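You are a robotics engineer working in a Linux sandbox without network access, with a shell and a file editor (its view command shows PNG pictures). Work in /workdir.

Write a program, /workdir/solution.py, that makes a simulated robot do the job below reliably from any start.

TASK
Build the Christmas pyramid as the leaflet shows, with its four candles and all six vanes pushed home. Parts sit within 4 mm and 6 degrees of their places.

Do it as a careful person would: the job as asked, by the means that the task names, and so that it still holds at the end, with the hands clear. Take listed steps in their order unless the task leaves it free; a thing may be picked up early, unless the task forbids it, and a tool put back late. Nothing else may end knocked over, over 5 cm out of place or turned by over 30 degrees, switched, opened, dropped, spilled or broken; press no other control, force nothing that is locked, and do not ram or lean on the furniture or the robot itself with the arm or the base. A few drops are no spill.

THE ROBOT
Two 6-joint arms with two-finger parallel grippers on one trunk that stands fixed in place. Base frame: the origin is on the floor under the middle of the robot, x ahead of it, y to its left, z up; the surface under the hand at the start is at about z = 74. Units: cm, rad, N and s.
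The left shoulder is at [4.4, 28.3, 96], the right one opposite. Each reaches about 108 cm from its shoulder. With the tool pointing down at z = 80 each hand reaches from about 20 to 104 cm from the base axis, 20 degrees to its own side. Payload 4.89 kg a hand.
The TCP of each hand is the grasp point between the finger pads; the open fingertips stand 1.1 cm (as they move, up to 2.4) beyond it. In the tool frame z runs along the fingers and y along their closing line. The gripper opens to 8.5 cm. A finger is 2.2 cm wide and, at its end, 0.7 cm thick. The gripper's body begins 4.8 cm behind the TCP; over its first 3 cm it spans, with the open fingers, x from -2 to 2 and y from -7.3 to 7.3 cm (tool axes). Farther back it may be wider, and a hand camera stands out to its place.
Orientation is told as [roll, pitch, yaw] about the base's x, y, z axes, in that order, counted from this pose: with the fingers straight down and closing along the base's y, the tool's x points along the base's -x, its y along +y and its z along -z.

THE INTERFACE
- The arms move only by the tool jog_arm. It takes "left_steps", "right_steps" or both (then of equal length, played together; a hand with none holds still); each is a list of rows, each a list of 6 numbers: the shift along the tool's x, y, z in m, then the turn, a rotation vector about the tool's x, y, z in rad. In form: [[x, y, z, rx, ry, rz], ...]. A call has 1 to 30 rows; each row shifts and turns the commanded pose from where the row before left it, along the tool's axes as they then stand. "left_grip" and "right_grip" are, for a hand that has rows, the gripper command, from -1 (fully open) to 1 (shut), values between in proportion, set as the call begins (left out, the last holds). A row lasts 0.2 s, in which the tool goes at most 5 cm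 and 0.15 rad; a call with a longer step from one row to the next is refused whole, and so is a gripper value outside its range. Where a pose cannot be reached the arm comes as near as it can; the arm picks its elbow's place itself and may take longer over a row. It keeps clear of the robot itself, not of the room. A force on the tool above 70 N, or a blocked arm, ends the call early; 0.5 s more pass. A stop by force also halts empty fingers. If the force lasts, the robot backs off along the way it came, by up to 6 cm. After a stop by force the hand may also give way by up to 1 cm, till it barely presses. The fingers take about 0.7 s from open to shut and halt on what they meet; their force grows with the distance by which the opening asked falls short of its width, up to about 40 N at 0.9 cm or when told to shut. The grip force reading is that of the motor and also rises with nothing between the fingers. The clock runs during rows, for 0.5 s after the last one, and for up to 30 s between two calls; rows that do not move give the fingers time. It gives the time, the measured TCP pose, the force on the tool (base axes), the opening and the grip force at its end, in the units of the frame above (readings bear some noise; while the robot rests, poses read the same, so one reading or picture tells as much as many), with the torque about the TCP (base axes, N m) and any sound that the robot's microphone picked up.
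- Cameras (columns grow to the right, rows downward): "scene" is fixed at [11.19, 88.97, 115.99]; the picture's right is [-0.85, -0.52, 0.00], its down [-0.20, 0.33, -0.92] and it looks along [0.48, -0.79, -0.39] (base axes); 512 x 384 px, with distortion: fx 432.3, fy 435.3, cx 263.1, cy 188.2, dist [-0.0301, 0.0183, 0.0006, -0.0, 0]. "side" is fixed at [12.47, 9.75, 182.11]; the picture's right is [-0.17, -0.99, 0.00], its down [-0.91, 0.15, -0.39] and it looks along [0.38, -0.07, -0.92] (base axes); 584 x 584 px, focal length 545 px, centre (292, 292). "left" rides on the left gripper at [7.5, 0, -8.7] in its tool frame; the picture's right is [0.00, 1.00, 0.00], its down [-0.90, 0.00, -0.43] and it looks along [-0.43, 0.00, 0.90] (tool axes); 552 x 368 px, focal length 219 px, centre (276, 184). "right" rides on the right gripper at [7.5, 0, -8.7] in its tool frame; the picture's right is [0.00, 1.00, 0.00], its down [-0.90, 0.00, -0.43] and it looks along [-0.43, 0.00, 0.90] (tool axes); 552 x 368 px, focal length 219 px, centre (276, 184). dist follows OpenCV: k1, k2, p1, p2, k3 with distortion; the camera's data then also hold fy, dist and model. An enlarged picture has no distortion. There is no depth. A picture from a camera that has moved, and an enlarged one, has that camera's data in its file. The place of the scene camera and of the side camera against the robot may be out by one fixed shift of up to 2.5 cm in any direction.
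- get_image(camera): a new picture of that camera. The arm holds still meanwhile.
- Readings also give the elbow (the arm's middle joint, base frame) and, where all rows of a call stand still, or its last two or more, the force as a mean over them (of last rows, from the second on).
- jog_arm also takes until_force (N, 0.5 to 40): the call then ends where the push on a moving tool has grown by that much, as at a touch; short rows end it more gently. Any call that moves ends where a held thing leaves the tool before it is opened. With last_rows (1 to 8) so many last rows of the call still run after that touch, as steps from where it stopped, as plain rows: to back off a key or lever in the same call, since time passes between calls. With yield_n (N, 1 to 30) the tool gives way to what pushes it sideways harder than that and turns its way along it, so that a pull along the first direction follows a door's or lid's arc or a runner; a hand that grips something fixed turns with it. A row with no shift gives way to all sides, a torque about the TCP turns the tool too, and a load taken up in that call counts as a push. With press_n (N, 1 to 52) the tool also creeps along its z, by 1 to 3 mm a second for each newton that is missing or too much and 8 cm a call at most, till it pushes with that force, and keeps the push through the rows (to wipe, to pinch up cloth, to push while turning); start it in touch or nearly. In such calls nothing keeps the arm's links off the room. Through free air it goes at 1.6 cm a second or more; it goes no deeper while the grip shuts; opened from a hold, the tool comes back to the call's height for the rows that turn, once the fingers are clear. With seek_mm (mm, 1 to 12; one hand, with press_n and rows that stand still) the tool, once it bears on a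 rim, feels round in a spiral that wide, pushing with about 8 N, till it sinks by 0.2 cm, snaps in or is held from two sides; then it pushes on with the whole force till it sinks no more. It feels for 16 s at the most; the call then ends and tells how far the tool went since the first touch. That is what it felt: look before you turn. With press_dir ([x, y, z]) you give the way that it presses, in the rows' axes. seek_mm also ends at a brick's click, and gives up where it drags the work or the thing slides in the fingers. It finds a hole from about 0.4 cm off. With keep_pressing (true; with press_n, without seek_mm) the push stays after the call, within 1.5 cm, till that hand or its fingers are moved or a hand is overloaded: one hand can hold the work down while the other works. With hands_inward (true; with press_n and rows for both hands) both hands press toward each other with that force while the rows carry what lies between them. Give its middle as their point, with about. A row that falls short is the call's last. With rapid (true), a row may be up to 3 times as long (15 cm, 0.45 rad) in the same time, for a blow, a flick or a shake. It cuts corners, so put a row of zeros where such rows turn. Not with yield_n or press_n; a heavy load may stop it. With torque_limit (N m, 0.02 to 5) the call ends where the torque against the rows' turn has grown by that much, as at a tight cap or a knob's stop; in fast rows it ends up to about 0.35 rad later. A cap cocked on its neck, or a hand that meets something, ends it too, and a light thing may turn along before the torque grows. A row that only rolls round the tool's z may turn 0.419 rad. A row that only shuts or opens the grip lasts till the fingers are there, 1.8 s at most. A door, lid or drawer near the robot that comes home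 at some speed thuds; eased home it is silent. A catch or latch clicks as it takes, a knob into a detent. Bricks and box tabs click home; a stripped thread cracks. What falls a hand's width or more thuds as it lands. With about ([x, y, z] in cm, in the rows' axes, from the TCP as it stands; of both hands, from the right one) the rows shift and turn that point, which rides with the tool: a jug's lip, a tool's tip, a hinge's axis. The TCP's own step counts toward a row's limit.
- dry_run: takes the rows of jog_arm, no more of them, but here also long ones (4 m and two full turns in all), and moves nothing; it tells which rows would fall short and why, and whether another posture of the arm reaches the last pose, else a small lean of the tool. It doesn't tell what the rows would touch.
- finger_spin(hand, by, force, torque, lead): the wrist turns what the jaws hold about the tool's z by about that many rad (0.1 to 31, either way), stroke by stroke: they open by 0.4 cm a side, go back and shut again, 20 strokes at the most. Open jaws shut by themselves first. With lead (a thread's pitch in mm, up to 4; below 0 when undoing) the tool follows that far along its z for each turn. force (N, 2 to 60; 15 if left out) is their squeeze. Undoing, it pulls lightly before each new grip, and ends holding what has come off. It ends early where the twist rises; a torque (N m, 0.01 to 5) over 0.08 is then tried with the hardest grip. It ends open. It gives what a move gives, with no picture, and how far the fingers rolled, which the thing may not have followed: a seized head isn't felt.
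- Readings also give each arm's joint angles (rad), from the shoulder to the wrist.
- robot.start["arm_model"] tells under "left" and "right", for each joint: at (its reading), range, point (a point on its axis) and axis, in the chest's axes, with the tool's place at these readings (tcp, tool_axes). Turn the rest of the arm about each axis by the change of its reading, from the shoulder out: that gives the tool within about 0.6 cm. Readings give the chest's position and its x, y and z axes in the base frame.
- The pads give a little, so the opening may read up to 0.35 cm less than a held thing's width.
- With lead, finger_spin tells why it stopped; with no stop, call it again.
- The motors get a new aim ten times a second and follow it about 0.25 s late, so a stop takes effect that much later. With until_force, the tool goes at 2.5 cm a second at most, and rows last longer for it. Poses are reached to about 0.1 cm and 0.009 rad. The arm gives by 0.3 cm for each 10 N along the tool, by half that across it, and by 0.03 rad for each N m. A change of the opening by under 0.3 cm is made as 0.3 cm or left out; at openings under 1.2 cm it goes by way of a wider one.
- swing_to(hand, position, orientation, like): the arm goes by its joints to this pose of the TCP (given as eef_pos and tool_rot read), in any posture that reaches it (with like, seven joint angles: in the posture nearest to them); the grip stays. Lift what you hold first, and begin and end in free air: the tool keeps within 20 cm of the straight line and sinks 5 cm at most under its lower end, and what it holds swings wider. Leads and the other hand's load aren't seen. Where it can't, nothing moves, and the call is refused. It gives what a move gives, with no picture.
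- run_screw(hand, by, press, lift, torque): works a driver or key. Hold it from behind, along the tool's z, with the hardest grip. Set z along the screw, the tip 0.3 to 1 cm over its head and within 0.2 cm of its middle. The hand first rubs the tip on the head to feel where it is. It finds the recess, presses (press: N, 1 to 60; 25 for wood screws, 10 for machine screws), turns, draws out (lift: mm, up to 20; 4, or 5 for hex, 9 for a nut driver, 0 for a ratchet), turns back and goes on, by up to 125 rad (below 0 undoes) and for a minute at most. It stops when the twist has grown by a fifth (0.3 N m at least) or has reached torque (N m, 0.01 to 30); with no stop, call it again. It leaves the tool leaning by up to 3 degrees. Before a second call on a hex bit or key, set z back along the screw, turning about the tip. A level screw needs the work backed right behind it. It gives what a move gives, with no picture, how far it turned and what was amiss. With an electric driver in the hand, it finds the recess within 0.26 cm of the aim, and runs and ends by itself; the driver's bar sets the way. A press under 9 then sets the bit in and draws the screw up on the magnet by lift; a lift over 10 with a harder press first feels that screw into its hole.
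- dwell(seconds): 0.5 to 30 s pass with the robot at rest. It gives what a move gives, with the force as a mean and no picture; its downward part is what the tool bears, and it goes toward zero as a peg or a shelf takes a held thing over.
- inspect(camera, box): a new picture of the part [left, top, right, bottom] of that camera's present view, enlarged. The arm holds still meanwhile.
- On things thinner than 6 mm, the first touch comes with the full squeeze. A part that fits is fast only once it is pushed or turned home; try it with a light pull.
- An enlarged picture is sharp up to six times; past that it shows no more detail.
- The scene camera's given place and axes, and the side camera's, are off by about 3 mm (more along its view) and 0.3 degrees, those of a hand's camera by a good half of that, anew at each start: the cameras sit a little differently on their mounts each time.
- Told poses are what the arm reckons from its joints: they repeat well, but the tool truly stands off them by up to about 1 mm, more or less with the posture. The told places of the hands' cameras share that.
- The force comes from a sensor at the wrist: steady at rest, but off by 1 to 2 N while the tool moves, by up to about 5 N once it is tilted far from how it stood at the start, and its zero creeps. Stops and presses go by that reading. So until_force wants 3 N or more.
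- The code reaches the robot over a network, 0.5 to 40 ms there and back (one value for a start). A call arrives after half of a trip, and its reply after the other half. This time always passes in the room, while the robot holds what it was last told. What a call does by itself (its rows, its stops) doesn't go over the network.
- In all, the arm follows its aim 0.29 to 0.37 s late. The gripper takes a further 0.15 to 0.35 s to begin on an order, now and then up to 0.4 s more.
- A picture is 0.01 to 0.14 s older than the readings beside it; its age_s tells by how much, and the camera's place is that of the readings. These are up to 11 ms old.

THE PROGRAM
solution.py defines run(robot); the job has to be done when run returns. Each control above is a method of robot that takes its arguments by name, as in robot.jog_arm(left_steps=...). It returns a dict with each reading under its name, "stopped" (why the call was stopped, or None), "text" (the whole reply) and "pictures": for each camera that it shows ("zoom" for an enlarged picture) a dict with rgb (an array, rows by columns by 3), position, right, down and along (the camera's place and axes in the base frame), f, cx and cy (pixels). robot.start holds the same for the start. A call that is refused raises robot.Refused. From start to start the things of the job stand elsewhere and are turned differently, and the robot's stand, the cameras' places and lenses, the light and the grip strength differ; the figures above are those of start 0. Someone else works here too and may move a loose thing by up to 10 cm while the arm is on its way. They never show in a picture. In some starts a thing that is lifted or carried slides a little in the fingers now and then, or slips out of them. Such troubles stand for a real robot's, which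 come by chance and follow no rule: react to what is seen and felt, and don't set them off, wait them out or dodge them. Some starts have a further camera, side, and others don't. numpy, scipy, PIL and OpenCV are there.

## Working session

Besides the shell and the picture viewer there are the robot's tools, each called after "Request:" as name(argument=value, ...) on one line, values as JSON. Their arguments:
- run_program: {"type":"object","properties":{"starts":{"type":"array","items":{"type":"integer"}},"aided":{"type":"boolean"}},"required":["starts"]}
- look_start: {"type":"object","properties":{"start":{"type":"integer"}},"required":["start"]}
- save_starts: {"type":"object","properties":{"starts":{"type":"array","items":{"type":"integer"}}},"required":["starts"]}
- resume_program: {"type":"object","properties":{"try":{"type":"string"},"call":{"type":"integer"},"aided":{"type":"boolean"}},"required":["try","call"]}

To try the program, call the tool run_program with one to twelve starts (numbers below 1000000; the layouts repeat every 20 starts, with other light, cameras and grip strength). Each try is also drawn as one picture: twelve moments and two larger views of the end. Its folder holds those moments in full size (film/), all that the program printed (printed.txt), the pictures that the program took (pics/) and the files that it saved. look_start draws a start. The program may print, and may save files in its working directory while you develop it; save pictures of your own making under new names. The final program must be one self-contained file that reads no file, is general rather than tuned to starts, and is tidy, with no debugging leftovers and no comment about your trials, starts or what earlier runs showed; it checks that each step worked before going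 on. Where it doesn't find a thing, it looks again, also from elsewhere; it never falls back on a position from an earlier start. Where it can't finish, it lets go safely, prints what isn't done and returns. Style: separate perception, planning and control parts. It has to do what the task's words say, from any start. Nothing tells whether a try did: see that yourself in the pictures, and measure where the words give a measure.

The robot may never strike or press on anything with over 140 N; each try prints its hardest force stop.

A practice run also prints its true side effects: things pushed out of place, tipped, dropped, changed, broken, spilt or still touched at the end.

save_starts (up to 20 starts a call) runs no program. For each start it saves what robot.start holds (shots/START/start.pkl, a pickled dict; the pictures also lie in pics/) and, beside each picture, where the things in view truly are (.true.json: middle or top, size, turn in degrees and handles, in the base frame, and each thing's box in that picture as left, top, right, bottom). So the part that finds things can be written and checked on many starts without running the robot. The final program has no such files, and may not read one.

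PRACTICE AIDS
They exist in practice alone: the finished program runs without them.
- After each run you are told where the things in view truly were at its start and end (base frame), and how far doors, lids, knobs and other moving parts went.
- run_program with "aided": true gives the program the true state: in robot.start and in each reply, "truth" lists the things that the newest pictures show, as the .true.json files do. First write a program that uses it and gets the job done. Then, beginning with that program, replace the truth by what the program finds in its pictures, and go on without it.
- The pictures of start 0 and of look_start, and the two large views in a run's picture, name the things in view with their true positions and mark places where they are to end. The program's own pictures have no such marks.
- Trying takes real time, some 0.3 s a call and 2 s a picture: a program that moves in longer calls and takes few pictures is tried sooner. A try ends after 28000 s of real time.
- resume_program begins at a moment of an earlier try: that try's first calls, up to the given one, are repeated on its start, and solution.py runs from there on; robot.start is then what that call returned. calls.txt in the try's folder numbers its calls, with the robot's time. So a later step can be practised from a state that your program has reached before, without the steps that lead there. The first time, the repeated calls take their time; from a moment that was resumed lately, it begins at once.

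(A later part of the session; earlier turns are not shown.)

```bash
cd /workdir; cat src/d_fit.py src/e_find.py
```

```text
# ======================================================================================
# Perception: fitting the models to the edges in pictures
# ======================================================================================

FAINT = 1.5         # edges weaker than this are grain
PIXEL_NOISE = 1.5
DIRECTIONS = 8      # edges are sorted into so many directions


class View:
    """A picture from a hand's camera, with where the hands stood for it."""

    def __init__(self, picture, tool, mount, hands):
        self.tool, self.mount, self.hands = Link(tool), mount, hands
        self.rgb = np.asarray(picture["rgb"])
        self.size = np.array(self.rgb.shape[1::-1])
        self.focal, self.centre = picture["f"], np.array([picture["cx"], picture["cy"]]) - 0.5
        lab = cv2.cvtColor(self.rgb.astype(np.float32) / 255, cv2.COLOR_RGB2Lab)
        self.lab = cv2.GaussianBlur(lab, (0, 0), 0.8)
        self.chances = None

    @property
    def pose(self):
        return self.tool.offset @ self.mount.offset

    @property
    def eye(self):
        return self.pose[:3, 3]

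    def project(self, points):
        local = carry(inverse(self.pose), points)
        return self.centre + self.focal * local[..., :2] / np.maximum(local[..., 2:], 1e-3)

    def within(self, pixels, border=3):
        return np.all((pixels > border) & (pixels < self.size - 1 - border), axis=-1)

    def scale(self, point):
        """Pixels to the cm at that point."""
        return self.focal / np.linalg.norm(point - self.eye)

    def sees(self, points, things):
        seen = self.within(self.project(points))
        for thing in [*self.hands, *things]:
            seen[seen] = ~thing.hides(self.eye, points[seen])
        return seen

    def edge_distance(self):
        """For each direction of an edge, how far each pixel lies from such an edge."""
        du, dv = (cv2.Sobel(self.lab, cv2.CV_32F, *order, scale=1 / 8) for order in ((1, 0), (0, 1)))
        uu, uv, vv = (cv2.GaussianBlur(np.sum(a * b, axis=2), (0, 0), 0.8)
                      for a, b in ((du, du), (du, dv), (dv, dv)))
        angle, strength = np.arctan2(2 * uv, uu - vv) / 2, np.sqrt(np.hypot(uu - vv, 2 * uv))
        ridge = cv2.Canny((20 * strength * np.cos(angle)).astype(np.int16),
                          (20 * strength * np.sin(angle)).astype(np.int16), 20 * FAINT, 30 * FAINT, L2gradient=True)
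        maps = []
        for k in range(DIRECTIONS):
            alike = np.abs(wrap(angle - k * np.pi / DIRECTIONS, np.pi)) < np.pi / DIRECTIONS
            maps.append(cv2.distanceTransform(np.uint8(~alike | (ridge == 0)), cv2.DIST_L2, 3))
        return np.array(maps)

    def lookup(self, maps, layers, pixels):
        u, v = np.moveaxis(np.clip(np.rint(pixels), 0, self.size - 1).astype(int), -1, 0)
        return maps[layers, v, u]

    def edges_near(self, pixels, normals, window):
        """For each pixel, how far along its normal the likeliest edge lies, and its strength."""
        steps = np.arange(-window - 1.5, window + 1.6, 0.5)
        line = pixels[:, None] + normals[:, None] * steps[:, None]
        along = normals[:, None, ::-1] * (-1, 1)
        profile = sum(cv2.remap(self.lab, (line + aside * along).astype(np.float32), None,
                                cv2.INTER_LINEAR, borderMode=cv2.BORDER_REPLICATE)
                      for aside in (-1.5, 0, 1.5)) / 3
        slope = np.linalg.norm(profile[:, 2:] - profile[:, :-2], axis=2)
        before, here, after, steps = slope[:, :-2], slope[:, 1:-1], slope[:, 2:], steps[2:-2]
        merit = (here >= before) * (here > after) * here / (here + 3) * np.exp(-1.4 * (steps / window) ** 2)
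        best = np.arange(len(pixels)), merit.argmax(axis=1)
        bend = np.minimum(before[best] - 2 * here[best] + after[best], -1e-6)
        offset = steps[best[1]] + 0.5 * np.clip(0.5 * (before[best] - after[best]) / bend, -1, 1)
        return offset, np.where(merit[best] > 0, here[best], 0)


class Outline:
    """The edges of a thing that a view should show, in the thing's own frame."""

    def __init__(self, view, thing, things, spacing):
        self.view, self.thing = view, thing
        eye = carry(inverse(thing.pose), view.eye)
        points, tangents, outer = thing.kind.shape.contour(eye, spacing / view.scale(thing.middle))
        seen = view.sees(carry(thing.pose, points), {thing, *things})
        self.points, self.tangents, self.outer = points[seen], tangents[seen], outer[seen]

    def __len__(self):
        return len(self.points)

    def in_picture(self):
        """The points in the room, their pixels and the edges' normals there."""
        T = self.thing.pose
        points = carry(T, self.points)
        pixels = self.view.project(points)
        along = unit(self.view.project(carry(T, self.points + 0.01 * self.tangents)) - pixels)
        return points, pixels, along[:, ::-1] * (-1, 1)


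def outlines(views, shown, things, spacing=4.0):
    """What the views should show of some things; one that hangs on a view's tool is in that view alone."""
    tools = [view.tool for view in views]
    found = (Outline(view, thing, things, spacing) for view in views for thing in shown
             if thing.parent is view.tool or thing.parent not in tools)
    return [outline for outline in found if len(outline) > 3]


class Slack:
    """How far a link may be from where it is believed: three shifts and three turns of a frame."""

    def __init__(self, link, shifts, twists, frame=None):
        self.link, self.start = link, link.offset
        self.spread = np.maximum(np.r_[np.ones(3) * shifts, np.ones(3) * twists], 1e-5)
        self.pivot = np.eye(4) if frame is None else inverse(link.pose) @ frame
        self.taken = np.zeros(6)

    def take(self, amounts):
        self.taken = amounts
        self.link.offset = self.start @ self.pivot @ pose(amounts[:3], turn(amounts[3:])) @ inverse(self.pivot)

    def acts_on(self, outline):
        """The frame in which the link moves the outline against its camera, and the sign."""
        view = outline.view
        if self.link is view.mount:
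            return view.pose @ self.pivot, -1
        sign = (self.link in outline.thing.chain()) - (self.link is view.tool)
        return self.link.pose @ self.pivot, sign


def fit(views, shown, slacks, things, windows=(5, 4, 3, 2.5, 2, 2)):
    """Moves the links within their slack till the models' edges lie on those in the pictures."""
    stiffness = np.concatenate([slack.spread for slack in slacks]) ** -2.0
    for index, window in enumerate(windows):
        if index % 3 == 0:
            drawn = outlines(views, shown, things)
        taken = np.concatenate([slack.taken for slack in slacks])
        matrix, pull = np.diag(stiffness), -stiffness * taken
        for outline in drawn:
            view = outline.view
            points, pixels, normals = outline.in_picture()
            offset, strength = view.edges_near(pixels, normals, window)
            weight = (strength > FAINT) * strength / (strength + 3) / PIXEL_NOISE ** 2
            weight *= np.clip(1 - (offset / (1.1 * window)) ** 2, 0, 1) ** 2
            depth = (points - view.eye) @ view.pose[:3, 2]
            gradient = np.column_stack([view.focal * normals, -np.sum(normals * (pixels - view.centre), axis=1)])
            gradient = gradient @ view.pose[:3, :3].T / depth[:, None]
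            jacobian = np.zeros((len(points), len(taken)))
            for k, slack in enumerate(slacks):
                frame, sign = slack.acts_on(outline)
                if sign:
                    lever = np.cross(points - frame[:3, 3], gradient)
                    jacobian[:, 6 * k:6 * k + 6] = sign * np.hstack([gradient @ frame[:3, :3], lever @ frame[:3, :3]])
            matrix += jacobian.T @ (jacobian * weight[:, None])
            pull += jacobian.T @ (weight * offset)
        for slack, amounts in zip(slacks, (taken + np.linalg.solve(matrix, pull)).reshape(-1, 6)):
            slack.take(amounts)


def scan(views, shown, slack, things, rounds=4, tries=600):
    """Tries many places within one slack and moves its link to the one where most edges agree."""
    drawn = outlines(views, shown, things, spacing=7.0)
    reach = max([np.abs(moved_pixels(outline, slack, np.diag(slack.spread)) - outline.in_picture()[1]).mean(axis=1).max()
                 for outline in drawn], default=0)
    dice = np.random.default_rng(0)
    seeds, spread = slack.taken[None], slack.spread
    for _ in range(rounds):
        trials = np.vstack([seeds, seeds[dice.integers(len(seeds), size=tries)] + spread * dice.normal(size=(tries, 6))])
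        score, count = np.zeros(len(trials)), 1
        for outline in drawn:
            normals = outline.in_picture()[2]
            layers = np.rint(np.arctan2(normals[:, 1], normals[:, 0]) * DIRECTIONS / np.pi).astype(int) % DIRECTIONS
            pixels = moved_pixels(outline, slack, trials - slack.taken)
            distance = outline.view.lookup(outline.view.edge_distance, layers, pixels)
            score += np.sum(np.maximum(0, 1 - distance / max(0.5 * reach, 2.0)), axis=1)
            count += len(outline)
        score = score / count - 0.004 * np.sum((trials / slack.spread) ** 2, axis=1)
        seeds, spread, reach = trials[np.argsort(-score)[:12]], spread * 0.45, reach * 0.45
    slack.take(seeds[0])


def moved_pixels(outline, slack, amounts):
    """Where the outline's points would appear for each row of further small moves of the link."""
    frame, sign = slack.acts_on(outline)
    points = carry(outline.thing.pose, outline.points) - frame[:3, 3]
    turned = Rotation.from_rotvec(sign * amounts[:, 3:] @ frame[:3, :3].T).as_matrix()
    places = frame[:3, 3] + sign * amounts[:, :3] @ frame[:3, :3].T
    return outline.view.project(points @ turned.transpose(0, 2, 1) + places[:, None])


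def edge_support(views, thing, things):
    """The share of the thing's visible silhouette that has an edge right under it."""
    hits = []
    for outline in outlines(views, [thing], things):
        _, pixels, normals = outline.in_picture()
        offset, strength = outline.view.edges_near(pixels, normals, 3.0)
        tolerance = max(0.9, 0.035 * outline.view.scale(thing.middle))
        hits.extend(((np.abs(offset) < tolerance) & (strength > FAINT))[outline.outer])
    return np.sum(hits) / (len(hits) + 2)


# ======================================================================================
# Perception: finding things by their colours
# ======================================================================================

# Each paint's log(R/G), log(G/B) and log brightness against the table's, then their spreads.
PAINTS = np.array([
    (0.00, 0.00, 0.00, 0.035, 0.035, 0.35),    # TABLE
    (0.21, 0.23, 0.10, 0.035, 0.045, 0.40),    # RACK
    (0.49, 0.39, -0.14, 0.045, 0.06, 0.25),    # PLATE
    (0.44, 0.32, -0.45, 0.075, 0.08, 0.28),    # DARK
    (0.34, 0.48, 0.20, 0.050, 0.09, 0.35),     # PALE
    (1.10, 0.17, -0.30, 0.330, 0.11, 0.40),    # RED
    (0.12, 0.115, 0.40, 0.04, 0.04, 0.35),    # WHITE
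    (-0.28, 0.50, -0.45, 0.120, 0.14, 0.35),   # GREEN
    (0.45, 0.92, -0.30, 0.120, 0.28, 0.45),    # BRASS
    (0.15, 0.15, -0.85, 0.080, 0.08, 0.28),    # BLACK
    (0.165, 0.18, 0.62, 0.03, 0.035, 0.22),    # PAPER
], np.float32)
KINDRED = {DARK: PLATE, PLATE: DARK, WHITE: PAPER, PAPER: WHITE}   # paints that shade makes alike
CELL = 0.5
WORK_AREA = np.array([(12.0, -72.0), (105.0, 78.0)])


def tones(view):
    r, g, b = np.moveaxis(np.log(cv2.GaussianBlur(view.rgb.astype(np.float32), (0, 0), 0.9) + 8), 2, 0)
    return np.dstack([r - g, g - b, (r + g + b) / 3])


def table_tone(views):
    """The commonest colour over the middle of the work area, as one camera shows it."""
    spots = np.array(list(itertools.product(np.arange(40, 80, 1.5), np.arange(-45, 55, 1.5), [TABLE_TOP])))
    found = np.vstack([view.lookup(tones(view)[None], 0, view.project(spots[view.sees(spots, [])])) for view in views])
    sample = found[::len(found) // 400 + 1]
    alike = np.linalg.norm(found[:, None, :2] - sample[:, :2], axis=2) < 0.04
    return np.median(found[alike[:, alike.sum(axis=0).argmax()]], axis=0)


def paint_chances(view):
    """For each paint, how likely each pixel shows it."""
    if view.chances is None:
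        tone = tones(view) - view.mount.table_tone
        likely = np.array([(1 + np.sum(((tone - paint[:3]) / paint[3:]) ** 2, axis=2) / 8) ** -5 for paint in PAINTS])
        view.chances = likely / (likely.sum(axis=0) + 0.004)
    return view.chances


def colour_support(views, thing, things):
    """How much of the thing's visible surface has one of its own colours."""
    shape, hits = thing.kind.shape, []
    paints = np.unique([*shape.paints, *(KINDRED.get(paint, paint) for paint in set(shape.paints))])
    pick = np.flatnonzero(shape.paints != GREEN)[::len(shape.points) // 300 + 1]
    points, normals = thing.points[pick], shape.normals[pick] @ thing.pose[:3, :3].T
    for view in views:
        facing = points[np.sum(unit(view.eye - points) * normals, axis=1) > 0.4]
        pixels = view.project(facing[view.sees(facing, {thing, *things})])
        hits.extend(view.lookup(paint_chances(view), paints[:, None], pixels).sum(axis=0))
    return np.sum(hits) / (len(hits) + 1)


def support(views, thing, things):
    """From 0 to 1, how well the pictures bear out that the thing is there."""
    return edge_support(views, thing, things) * min(1.0, colour_support(views, thing, things) / 0.6)


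class Evidence:
    """What colour the views give to each cell of the space over the table."""

    def __init__(self, views, things):
        self.views, self.layers = views, {}
        self.size = tuple(int(n) for n in (WORK_AREA[1] - WORK_AREA[0]) / CELL)
        self.weights = [self._unexplained(view, things) for view in views]
        blue = np.uint8(self.layer(TABLE, 0) > 0.5)
        patches = cv2.findContours(cv2.morphologyEx(blue, cv2.MORPH_OPEN, np.ones((7, 7))),
                                   cv2.RETR_EXTERNAL, cv2.CHAIN_APPROX_SIMPLE)[0]
        self.on_table = np.zeros_like(blue)
        if patches:
            largest = max(map(cv2.contourArea, patches))
            outline = np.vstack([patch for patch in patches if cv2.contourArea(patch) > 0.15 * largest])
            cv2.fillConvexPoly(self.on_table, cv2.convexHull(outline), 1)
        self.on_table = cv2.dilate(self.on_table, np.ones((9, 9)))

    @staticmethod
    def _unexplained(view, things):
        """For each paint, the pixels that no known thing of that paint accounts for; then those not behind a hand."""
        free = np.ones((len(PAINTS) + 1, *view.size[::-1]), np.uint8)
        for thing in [*things, *view.hands]:
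            points, paints = thing.points, thing.kind.shape.paints
            depth = (points - view.eye) @ view.pose[:3, 2]
            pixels = view.project(points)
            keep = (depth > 3) & view.within(pixels, -20)
            radii = np.ceil(0.6 * thing.kind.shape.grain * view.focal / depth[keep]).astype(int)
            for pixel, radius, paint in zip(np.rint(pixels[keep]).astype(int).tolist(), radii.tolist(), paints[keep]):
                cv2.circle(free[-1 if paint == BLACK else paint], pixel, radius, 0, -1)
        return free

    def layer(self, paint, storey):
        """The mean chance of a paint over the views, in one level slice of cells."""
        if (paint, storey) not in self.layers:
            total, count = 0, 0
            for view, free in zip(self.views, self.weights):
                corner = (*WORK_AREA[0], TABLE_TOP + storey * CELL)
                lens = np.array([[view.focal, 0, view.centre[0]], [0, view.focal, view.centre[1]], [0, 0, 1]])
                to_pixels = lens @ view.pose[:3, :3].T @ np.column_stack([CELL * X, CELL * Y, corner - view.eye])
                both = np.dstack([paint_chances(view)[paint] * free[paint] * free[-1], free[-1]])
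                both = cv2.warpPerspective(both, to_pixels, self.size, flags=cv2.INTER_LINEAR | cv2.WARP_INVERSE_MAP)
                total, count = total + both[..., 0], count + both[..., 1]
            self.layers[paint, storey] = (total + 0.05) / (count + 0.25)
        return self.layers[paint, storey]

    def _scores(self, points, paints, weights):
        """The weighted evidence for some coloured points, shifted to every cell of the table."""
        columns, rows = self.size
        score = np.zeros((rows, columns), np.float32)
        for (i, j, storey), paint, weight in zip(np.rint(points / CELL).astype(int).tolist(), paints, weights):
            source = self.layer(paint, storey)[max(j, 0):rows + min(j, 0), max(i, 0):columns + min(i, 0)]
            score[max(-j, 0):rows + min(-j, 0), max(-i, 0):columns + min(-i, 0)] += np.float32(weight) * source
        return score * self.on_table

    def candidates(self, kind, count):
        """The likeliest poses of a thing of that kind, best first."""
        found = []
        for up in kind.rests:
            points, paints, weights, lowest = template(kind, up)
            upright = up[2] > 0.999
            period = np.pi if upright and len(kind.twins) > 1 else 2 * np.pi
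            steps = 1 if upright and (kind.round or len(kind.twins) > 4) else int(period * min(kind.radius, 16) / 1.1)
            for yaw, floor in itertools.product(np.arange(steps) * period / steps, kind.floors):
                T = pose((0, 0, floor - lowest)) @ spin(Z, yaw)
                score = self._scores(carry(T, points), paints, weights)
                for _ in range(min(count, 5)):
                    _, best, _, cell = cv2.minMaxLoc(score)
                    place = (*(WORK_AREA[0] + CELL * np.array(cell)), TABLE_TOP)
                    found.append((best, shifted(T, place) @ pose(R=shortest_turn(up, Z)) @ pose(-kind.middle)))
                    cv2.circle(score, cell, int(3 / CELL), 0, -1)
        chosen = []
        for best, T in sorted(found, key=lambda item: -item[0]):
            if best > 0.15 and len(chosen) < count and all(pose_gap(kind, T, other) > max(1.1, 0.15 * kind.radius) for other in chosen):
                chosen.append(T)
        return chosen


def template(kind, up):
    """Points in and round a thing that lies with that side up, about its middle, with their paints and weights."""
    shape, R = kind.shape, shortest_turn(up, Z)
    points, normals = (shape.points - kind.middle) @ R.T, shape.normals @ R.T
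    lowest = points[:, 2].min()
    dice = np.random.default_rng(0)
    height = points[:, 2] - lowest if kind.flat else np.zeros(len(points))
    inside = np.flatnonzero((normals[:, 2] > -0.4) & (height < 7))
    share = np.bincount(shape.paints[inside])[shape.paints[inside]] ** -0.5
    inside = dice.choice(inside, 90, p=share / share.sum())
    beside = points + (2.0 if kind.flat else 1.2) * unit(normals * (1, 1, 0))
    clear = (np.abs(normals[:, 2] - 0.2) < 0.6) & (height < 2) & (cKDTree(points).query(beside)[0] > 0.9)
    outside = dice.choice(np.flatnonzero(clear), 50)
    return (np.vstack([points[inside] - 0.25 * normals[inside], beside[outside]]),
            shape.paints[np.r_[inside, outside]], np.r_[np.full(90, 1 / 90), np.full(50, -0.7 / 50)], lowest)


def pose_gap(kind, A, B):
    """How far the points of a thing lie from each other in two poses, its symmetry aside."""
    points = kind.shape.points[::len(kind.shape.points) // 40]
    if kind.round:
        points = points * Z
    return min(np.linalg.norm(carry(A @ twin, points) - carry(B, points), axis=1).max() for twin in kind.twins)


def loose_slack(thing, shift):
    """The slack of a thing that lies about: one that lies flat only slides and turns."""
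    twist = min(shift / thing.kind.radius, 0.3)
    frame = pose(thing.middle)
    if thing.kind.flat:
        return Slack(thing, (shift, shift, 0.1), (0, 0, twist), frame)
    return Slack(thing, (shift, shift, 0.6 * shift), twist, frame)


def settle_on(views, thing, things, shift):
    """Fits a thing that is about that far from where it is believed; gives the pictures' support."""
    slack = loose_slack(thing, shift)
    scan(views, [thing], slack, things)
    fit(views, [thing], [slack], things)
    return support(views, thing, things)


def overlaps(thing, things):
    """Whether the thing would take up the room of another."""
    points = thing.points[::3]
    for other in things:
        if np.linalg.norm(other.middle - thing.middle) < other.kind.radius + thing.kind.radius:
            if np.mean(cKDTree(other.points).query(points)[0] < 0.6) > (0.3 if other.kind is thing.kind else 0.7):
                return True
    return False


BORNE_OUT = 0.45


def search(views, kind, count, things):
    """Up to that many things of a kind that the views show, besides the known things."""
    found = []

    def try_places(places):
        tried = [Thing(kind, T) for T in places]
        scores = [settle_on(views, thing, things + found, 0.6) for thing in tried]
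        for k in np.argsort(scores)[::-1]:
            if scores[k] > BORNE_OUT and len(found) < count and not overlaps(tried[k], things + found):
                found.append(tried[k])

    rack, places = RACKED.get(kind, (None, []))
    try_places([thing.pose @ place for thing in things if thing.kind is rack for place in places])
    if len(found) < count:
        try_places(Evidence(views, things + found).candidates(kind, 5 * (count - len(found)) + 3))
    return found
```

```bash
cd /workdir; cat src/f_plan.py src/g_control.py
```

```text
# ======================================================================================
# Planning
# ======================================================================================

DOWNWARD = np.diag([-1.0, 1.0, -1.0])     # the tool's axes when its angles read zero


class Arm:
    """Inverse kinematics of one arm, elbow up; a right arm is worked out as its mirror image."""

    def __init__(self, model, chest):
        self.mirror = np.array([1, np.sign(model["point"][0][1]), 1])
        points = (np.array(model["point"]) + chest) * self.mirror
        across = unit(np.array(model["axis"][1]) * self.mirror) * self.mirror[1]
        self.foot = points[0]
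        self.sideways = (points - self.foot) @ across
        flat = points - np.outer(self.sideways, across)
        self.upper, self.fore = np.linalg.norm(flat[3] - flat[1]), np.linalg.norm(flat[4] - flat[3])
        tcp, along = (np.array(model["tcp"]) + chest) * self.mirror, np.array(model["tool_axes"][2]) * self.mirror
        self.hand = (tcp - points[5]) @ along
        self.wrist = np.linalg.norm(tcp - self.hand * along - points[5])
        self.limits = np.delete(np.array(model["range"]), 2, axis=0)

    def _wrist(self, place, z):
        """In the mirrored room: the wrist's centre, the arm's plane and the wrist's middle axis."""
        centre = (place - self.hand * z) * self.mirror
        away = centre - self.foot
        swing = heading(away) - np.arcsin(np.clip(self.sideways[5] / np.hypot(*away[:2]), -1, 1))
        across = level(swing + np.pi / 2)
        return centre, swing, across, np.cross(z * self.mirror, across)

    def roll(self, T):
        """The last joint's angle."""
        axis, x = self._wrist(T[:3, 3], T[:3, 2])[3], T[:3, 0] * self.mirror
        return np.arctan2(np.cross(axis, x) @ (T[:3, 2] * self.mirror), -axis @ x)

    def rolled(self, T, angle):
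        """The pose turned about its z axis till the last joint has that angle."""
        return T @ spin(Z, (self.roll(T) - angle) * self.mirror[1])

    def solve(self, T):
        """How far the joints keep from their limits, and balls (x, y, z, r) that hold the arm; None if out of reach."""
        centre, swing, across, axis = self._wrist(T[:3, 3], T[:3, 2])
        if np.hypot(*(centre - self.foot)[:2]) < abs(self.sideways[5]) + 3 or np.linalg.norm(axis) < 0.4:
            return None
        out, knuckle = level(swing), centre - self.wrist * unit(axis)
        ahead, up = (knuckle - self.foot) @ out, knuckle[2] - self.foot[2]
        cosine = (ahead ** 2 + up ** 2 - self.upper ** 2 - self.fore ** 2) / (2 * self.upper * self.fore)
        if abs(cosine) > 0.985:
            return None
        elbow = np.arccos(cosine)
        lean = np.arctan2(ahead, up) - np.arctan2(self.fore * np.sin(elbow), self.upper + self.fore * cosine)
        bend = lean + elbow + wrap(np.pi / 2 - np.arctan2(axis @ out, axis[2]))
        joints = np.array([-swing, lean, elbow, bend, np.pi / 2, self.roll(T)])
        margin = np.minimum(joints - self.limits[:, 0], self.limits[:, 1] - joints).min()
        if margin < 0.04:
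            return None
        top = self.foot + self.upper * (np.sin(lean) * out + np.cos(lean) * Z)
        corners = np.array([self.foot + self.sideways[1] * across, top + self.sideways[1] * across,
                            top + self.sideways[4] * across, knuckle + (self.sideways[4] - self.sideways[5]) * across,
                            knuckle, centre])
        balls = [(*(a + share * (b - a)), radius)
                 for a, b, radius, count in zip(corners, corners[1:], (6.0, 6.5, 5.0, 5.5, 5.5), (7, 2, 8, 2, 2))
                 for share in np.arange(1, count + 1) / count]
        return margin, np.array([(*corners[0], 7.0), *balls]) * (*self.mirror, 1)


TRUNK = np.array([(0, y, 96, 9.0) for y in range(-36, 37, 6)] + [(0, 0, z, 9.0) for z in (66, 74, 82, 90)])
ROOMY = 4.0     # clearances are not told apart beyond this


class Space:
    """The room as one hand, with what it holds, has to keep clear of it."""

    def __init__(self, room, hand, ignore=(), other_pose=None):
        self.hand = hand
        other = room.other(hand)
        riding = [thing for thing in room.things if hand.link in thing.chain()]
        standing = [thing for thing in room.things if thing not in riding and thing not in ignore]
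        other_pose = other.pose if other_pose is None else other_pose
        grown = carry(other_pose, gripper_kind(other.opening).shape.points)
        self.points = np.vstack([grown] + [thing.points for thing in standing])
        self.points = self.points[self.points[:, 2] > TABLE_TOP + 0.3]
        self.tree = cKDTree(self.points)
        self.balls = np.vstack([TRUNK, *(other.arm.solve(other_pose) or ())[1:]])
        self.load = np.vstack([np.zeros((0, 3))] + [carry(inverse(hand.pose), thing.points[::3]) for thing in riding])

    def gripper_clearance(self, T, width):
        boxes = gripper_boxes(width)
        local = (self.points - T[:3, 3]) @ T[:3, :3]
        local[:, 1] = np.abs(local[:, 1])
        local = local[np.all((local > (-7, -1, -23)) & (local < (12, 11, 5.5)), axis=1)]
        corners = np.array([corner for low, high in boxes for corner in itertools.product(*zip(low, high))])
        lowest = np.min(corners @ T[2, :3] - np.abs(corners[:, 1] * T[2, 1]) - corners[:, 1] * T[2, 1])
        return min(ROOMY, box_distances(local, boxes).min(initial=ROOMY), T[2, 3] + lowest - TABLE_TOP)

    def arm_clearance(self, T):
        """Negative where the pose is out of reach."""
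        solved = self.hand.arm.solve(T)
        if solved is None:
            return -ROOMY
        balls = solved[1]
        moving = balls[4:]
        gaps = [self.tree.query(moving[:, :3], distance_upper_bound=12)[0] - moving[:, 3],
                moving[:, 2] - moving[:, 3] - TABLE_TOP,
                np.linalg.norm(moving[:, None, :3] - self.balls[:, :3], axis=2) - moving[:, 3:] - self.balls[:, 3]]
        bodies = np.vstack([self.balls, balls[:9]])
        local = (bodies[:, :3] - T[:3, 3]) @ T[:3, :3]
        local[:, 1] = np.abs(local[:, 1])
        gaps.append(box_distances(local, gripper_boxes(OPEN)).min(axis=1) - bodies[:, 3])
        return min(ROOMY, *(gap.min() for gap in gaps))

    def load_clearance(self, T):
        points = carry(T, self.load)
        gaps = np.r_[self.tree.query(points, distance_upper_bound=ROOMY)[0], points[:, 2] - TABLE_TOP]
        return gaps.min(initial=ROOMY)

    def clearance(self, T, width, laden=True):
        """The least gap round the hand; the arm counts as 1.5 cm bigger."""
        arm = self.arm_clearance(T) - 1.5
        if arm < 0:
            return arm
        return min(arm if arm < ROOMY - 1.5 else ROOMY, self.gripper_clearance(T, width),
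                   self.load_clearance(T) if laden else ROOMY)


def box_distances(points, boxes):
    """Each point's distance from each box, negative inside."""
    beyond = np.maximum(boxes[:, 0] - points[:, None], points[:, None] - boxes[:, 1])
    return np.linalg.norm(np.maximum(beyond, 0), axis=2) + np.minimum(beyond.max(axis=2), 0)


def stretch(arm, A, B, step):
    """Poses from A to B, easing in and out, with the last joint turning evenly between its limits."""
    start, end = arm.roll(A), arm.roll(B)
    tilt = turn_vector(shortest_turn(A[:3, 2], B[:3, 2]))
    distance, angle = apart(A, B)
    direct = angle < 0.5 and abs(end - start) < 2.5

    def at(share):
        if direct:
            return between(A, B, share)
        T = pose(A[:3, 3] + share * (B[:3, 3] - A[:3, 3]), turn(share * tilt) @ A[:3, :3])
        return arm.rolled(T, start + share * (end - start))

    fine = np.linspace(0, 1, 2 if direct else 13)
    gaps = np.array([apart(a, b) for a, b in itertools.pairwise(map(at, fine))])
    effort = np.r_[0, np.cumsum(np.maximum(gaps[:, 0] / step, gaps[:, 1] / min(0.125, 0.035 * step)) + 1e-6)]
    count = int(np.ceil(effort[-1] + (1 if effort[-1] > 1 else 0)))
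    pace = np.minimum(1, np.minimum(np.arange(1, count + 1), np.arange(count, 0, -1)) / 2)
    return [at(share) for share in np.interp(np.cumsum(pace) / pace.sum() * effort[-1], effort, fine)]


def route(space, goal, width, step):
    """A free path of the hand to a pose, over things where need be; None if there is none."""
    hand = space.hand
    start, tight = hand.pose, min(space.clearance(T, width) for T in (hand.pose, goal))

    def free(A, B, margin):
        path = stretch(hand.arm, A, B, step) if max(apart(A, B)) > 1e-6 else []
        return path if all(space.clearance(T, width) >= margin for T in path) else None

    def raised(T, height):
        return shifted(T, Z * max(0, height - T[2, 3]))

    if apart(start, goal)[0] < 12:
        path = free(start, goal, min(tight - 0.2, 2.0))
        if path is not None:
            return path
    low = min(start[2, 3], goal[2, 3])
    for margin, detour in itertools.product((2.5, 1.0), (False, True)):
        for height in low + np.array([0, 4, 8, 13, 19, 26, 34, 44]):
            corners = [raised(start, height), raised(goal, height)]
            if detour:
                middle = pose(np.array([*hand.home[:2, 3], max(height, hand.home[2, 3])]), hand.home[:3, :3])
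                corners.insert(1, hand.arm.rolled(middle, np.mean([hand.arm.roll(T) for T in corners])))
            if min(space.clearance(T, width) for T in corners) < margin:
                continue
            legs = [(A, B, margin) for A, B in itertools.pairwise(corners)]
            path = []
            for leg in [(start, corners[0], min(tight - 0.3, 1.0)), *legs, (corners[-1], goal, min(tight - 0.3, 1.0))]:
                part = free(*leg)
                if part is None:
                    break
                path += part
            else:
                return path
    return None


def vantage(room, hand, spots, avoid=(), distance=26.0, elevations=(65, 48, 32), other_pose=None):
    """Poses of the hand, best first, from which its camera sees the spots from a new side."""
    space, other = Space(room, hand, other_pose=other_pose), room.other(hand)
    target = spots.mean(axis=0)
    blockers = room.things + [Thing(gripper_kind(other.opening), other.pose if other_pose is None else other_pose)]
    poses = [hand.pose]
    for elevation, azimuth in itertools.product(deg(elevations), np.arange(0, 2 * np.pi, deg(20))):
        along = np.cos(elevation) * level(azimuth) - np.sin(elevation) * Z
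        camera = frame_from(target - distance * along, along, np.cross(along, level(azimuth + np.pi / 2)))
        poses.append(camera @ inverse(hand.mount.offset))
    ranked = []
    for T in poses:
        camera = T @ hand.mount.offset
        eye, local = camera[:3, 3], carry(inverse(camera), target)
        if angle_between(local, Z) > deg(14) or local[2] > 1.3 * distance or space.clearance(T, OPEN) < 2.0:
            continue
        hidden = np.any([thing.hides(eye, spots) for thing in blockers], axis=0)
        fresh = min([np.linalg.norm(np.cross(unit(target - eye), unit(target - seen))) for seen in avoid], default=1)
        travel = apart(hand.pose, T)[0] / 200 + abs(hand.arm.roll(T) - hand.arm.roll(hand.pose)) / 25
        ranked.append((hidden.mean() + 1.5 * max(0, 0.85 - fresh) + travel + 0.1 * (T is not poses[0]), T))
    return [T for _, T in sorted(ranked, key=lambda item: item[0])]


class Grasp:
    """A way to hold a part: the tool's pose in the part's frame."""

    def __init__(self, kind, frame, width, lean, depth, cost):
        self.tool = frame @ pose(R=DOWNWARD) @ spin(Y, lean) @ pose((0, 0, -depth))
        self.width, self.opening = width, width + 1.8
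        self.cost = cost + abs(lean) + 0.1 * max(0, depth - 0.6)
        self.points = carry(inverse(self.tool), kind.shape.points)
        within = self.points[(np.abs(self.points[:, 0]) < 2) & (np.abs(self.points[:, 1]) < 3)]
        self.standoff = fingertip(self.opening) - within[:, 2].min() + 1.5

    def fits(self):
        """Whether the part keeps clear of the hand but for the pads."""
        local = self.points.copy()
        local[:, 1] = np.abs(local[:, 1])
        gaps = box_distances(local, gripper_boxes(self.width)).min(axis=0)
        return gaps[:4].min() > -0.06 and gaps[4:].min() > 0.3


@functools.lru_cache(maxsize=None)
def grasps(kind):
    """The ways to hold a kind of part, its symmetry aside."""
    leans = deg([0, 15, -15, 30, -30, 45, -45, 60, -60])
    depths = (0.6, 1.5, 2.0, 2.4)
    if kind is TURNTABLE:
        spots = [((0, 0, 14.6), 0.6, leans, depths), ((0, 0, 9.2), 1.56, deg([60, -60, 75, -75]), (1.5,))]
    elif kind is PILLAR:
        spots = [((0, 0, 8.6), 2.06, leans, depths)]
    elif kind is CANDLE:
        spots = [((0, 0, 5.5), 1.37, leans, depths)]
    elif kind is BEAM:
        spots = [((0, 0, 0), 2.8, leans[:5], (2.0, 2.4))]
    elif kind is HUB:
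        spots = [((0, 0, 4.3), 1.49, leans, (1.6, 2.0, 2.4))]
    else:
        spots = [((1.35, 0, 0), 1.2, deg([0]), (1.6, 2.1, 2.4))]
    found = [Grasp(kind, pose(place) @ side, width, lean, depth, 0.3 * k)
             for k, (place, width, leans, depths) in enumerate(spots) for lean in leans for depth in depths
             for side in turns(Z, 1 if kind in (TURNTABLE, PILLAR, CANDLE, HUB) else 2)]
    return [grasp for grasp in found if grasp.fits()]


def likenesses(kind):
    """The moves that leave a part alike to the fingers."""
    return turns(Z, 24) if kind.round or kind is HUB else kind.twins


def best_pose(space, frames, grasp, width, standoff):
    """Of the part's frames, the one at which the hand has most room and ease, with its cost."""
    hand, best = space.hand, (np.inf, None)
    for frame in frames:
        T = frame @ grasp.tool
        lean = angle_between(T[:3, 2], -Z)
        solved = lean < deg(63) and hand.arm.solve(T)
        if not solved:
            continue
        cost = lean ** 2 + 0.05 * abs(hand.arm.roll(T)) + 2 * max(0, 0.3 - solved[0])
        if cost >= best[0]:
            continue
        gap = min(space.clearance(shifted(T, share * standoff(T)), width, laden=False) for share in (0, 0.5, 1))
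        if gap > 0.06:
            best = min(best, (cost + 0.5 * max(0, 1 - gap / 1.5) + max(0, 1 - gap / 0.3), frame), key=lambda item: item[0])
    return best


# ======================================================================================
# Control: the arms, the grippers and the cameras
# ======================================================================================

class Trouble(Exception):
    """A step did not work out."""


class Hand:
    def __init__(self, side, start):
        self.side, self.link = side, Link(np.eye(4))
        self.arm = Arm(start["arm_model"][side], np.array(start["chest position"]))
        self.home = pose((42, 33 * self.arm.mirror[1], 113), DOWNWARD)
        self.read(start)
        self.aim = self.pose    # the commanded pose; the joints follow it in small steps
        picture = start["pictures"][side]
        camera = frame_from(picture["position"], picture["along"], picture["down"])
        self.mount = Link(inverse(self.pose) @ camera)
        self.lens = View(picture, self.pose, self.mount, [])

    def read(self, reply):
        R = Rotation.from_euler("xyz", reply[f"{self.side}_tool_rot"]).as_matrix() @ DOWNWARD
        self.link.offset = pose(reply[f"{self.side}_eef_pos"], R)
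        self.width = reply[f"{self.side}_gripper_width"]
        self.force = np.array(reply[f"{self.side}_ft_force"])

    @property
    def pose(self):
        return self.link.offset

    @property
    def opening(self):
        return round(min(max(self.width, 0.0), OPEN), 1)


EMPTY_STEP, LADEN_STEP = 4.6, 3.2     # cm in a row of 0.2 s


class Room:
    """The robot, and what is known of the things before it."""

    def __init__(self, robot):
        self.robot, self.things = robot, []
        self.hands = [Hand(side, robot.start) for side in ("left", "right")]

    def other(self, hand):
        return self.hands[hand is self.hands[0]]

    def held(self, hand):
        return next((thing for thing in self.things if thing.parent is hand.link), None)

    def call(self, control, **arguments):
        reply = getattr(self.robot, control)(**arguments)
        if "left_eef_pos" in reply:
            for hand in self.hands:
                hand.read(reply)
        return reply

    def play(self, paths, widths=None, **options):
        """Runs each hand through its poses; gives the reason if the robot stopped early."""
        length = max(map(len, paths.values()))
        rows = {}
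        for hand, path in paths.items():
            poses = [hand.aim, *path]
            steps = [inverse(a) @ b for a, b in itertools.pairwise(poses + poses[-1:] * (length - len(path)))]
            rows[hand] = [np.r_[step[:3, 3] / 100, turn_vector(step[:3, :3])].round(7).tolist() for step in steps]
        options.update({f"{hand.side}_grip": float(np.clip(1 - 2 * width / OPEN, -1, 1))
                        for hand, width in (widths or {}).items()})
        for first in range(0, length, 30):
            steps = {f"{hand.side}_steps": rows[hand][first:first + 30] for hand in paths}
            stopped = self.call("jog_arm", **steps, **options)["stopped"]
            if stopped:
                break
        for hand, path in paths.items():
            astray = stopped or apart(path[-1], hand.pose)[0] > 1.0
            hand.aim = hand.pose if astray else between(path[-1], hand.pose, 0.2)
        return stopped

    def grip(self, hand, width):
        self.play({hand: [hand.aim]}, {hand: width})

    def slide(self, hand, goal, step=1.0, width=None, **options):
        """Moves a hand straight to a pose."""
        return self.play({hand: stretch(hand.arm, hand.aim, goal, step)}, width and {hand: width}, **options)

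    def travel(self, hand, goal, width=None, ignore=()):
        """Takes a hand to a pose through free air, sending the other one home if it is in the way."""
        for _ in range(2):
            step = LADEN_STEP if self.held(hand) else EMPTY_STEP
            path = route(Space(self, hand, ignore), goal, max(hand.opening, width or 0), step)
            if path is not None:
                stopped = self.play({hand: path + [goal]}, width and {hand: width})
                if stopped or apart(hand.pose, goal)[0] > 1.0:
                    raise Trouble(f"the {hand.side} hand was held up on its way ({stopped})")
                return
            other = self.other(hand)
            if apart(other.pose, other.home)[0] < 2 or goal is hand.home:
                break
            self.travel(other, other.home)
        raise Trouble(f"the {hand.side} hand finds no free way")

    def picture(self, hand, box):
        picture = self.call("inspect", camera=hand.side, box=[int(edge) for edge in box])["pictures"]["zoom"]
        return View(picture, hand.pose, hand.mount, [Thing(gripper_kind(h.opening), h.pose) for h in self.hands])

    def look(self, hand, points, margin=1.0):
        """A picture by a hand's camera, enlarged to those points and a margin round them."""
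        lens = hand.lens
        lens.tool.offset = hand.pose
        pixels = np.clip(lens.project(points), 0, lens.size)
        low, high = pixels.min(axis=0), pixels.max(axis=0)
        share = np.clip(np.max((high - low + 2 * margin * lens.scale(points.mean(axis=0))) / lens.size), 1 / 6, 1)
        size = np.ceil(share * lens.size[1] / 2) * np.array([3, 2])
        corner = np.clip(np.rint((low + high - size) / 2), 0, lens.size - size)
        return self.picture(hand, [*corner, *(corner + size)])
```

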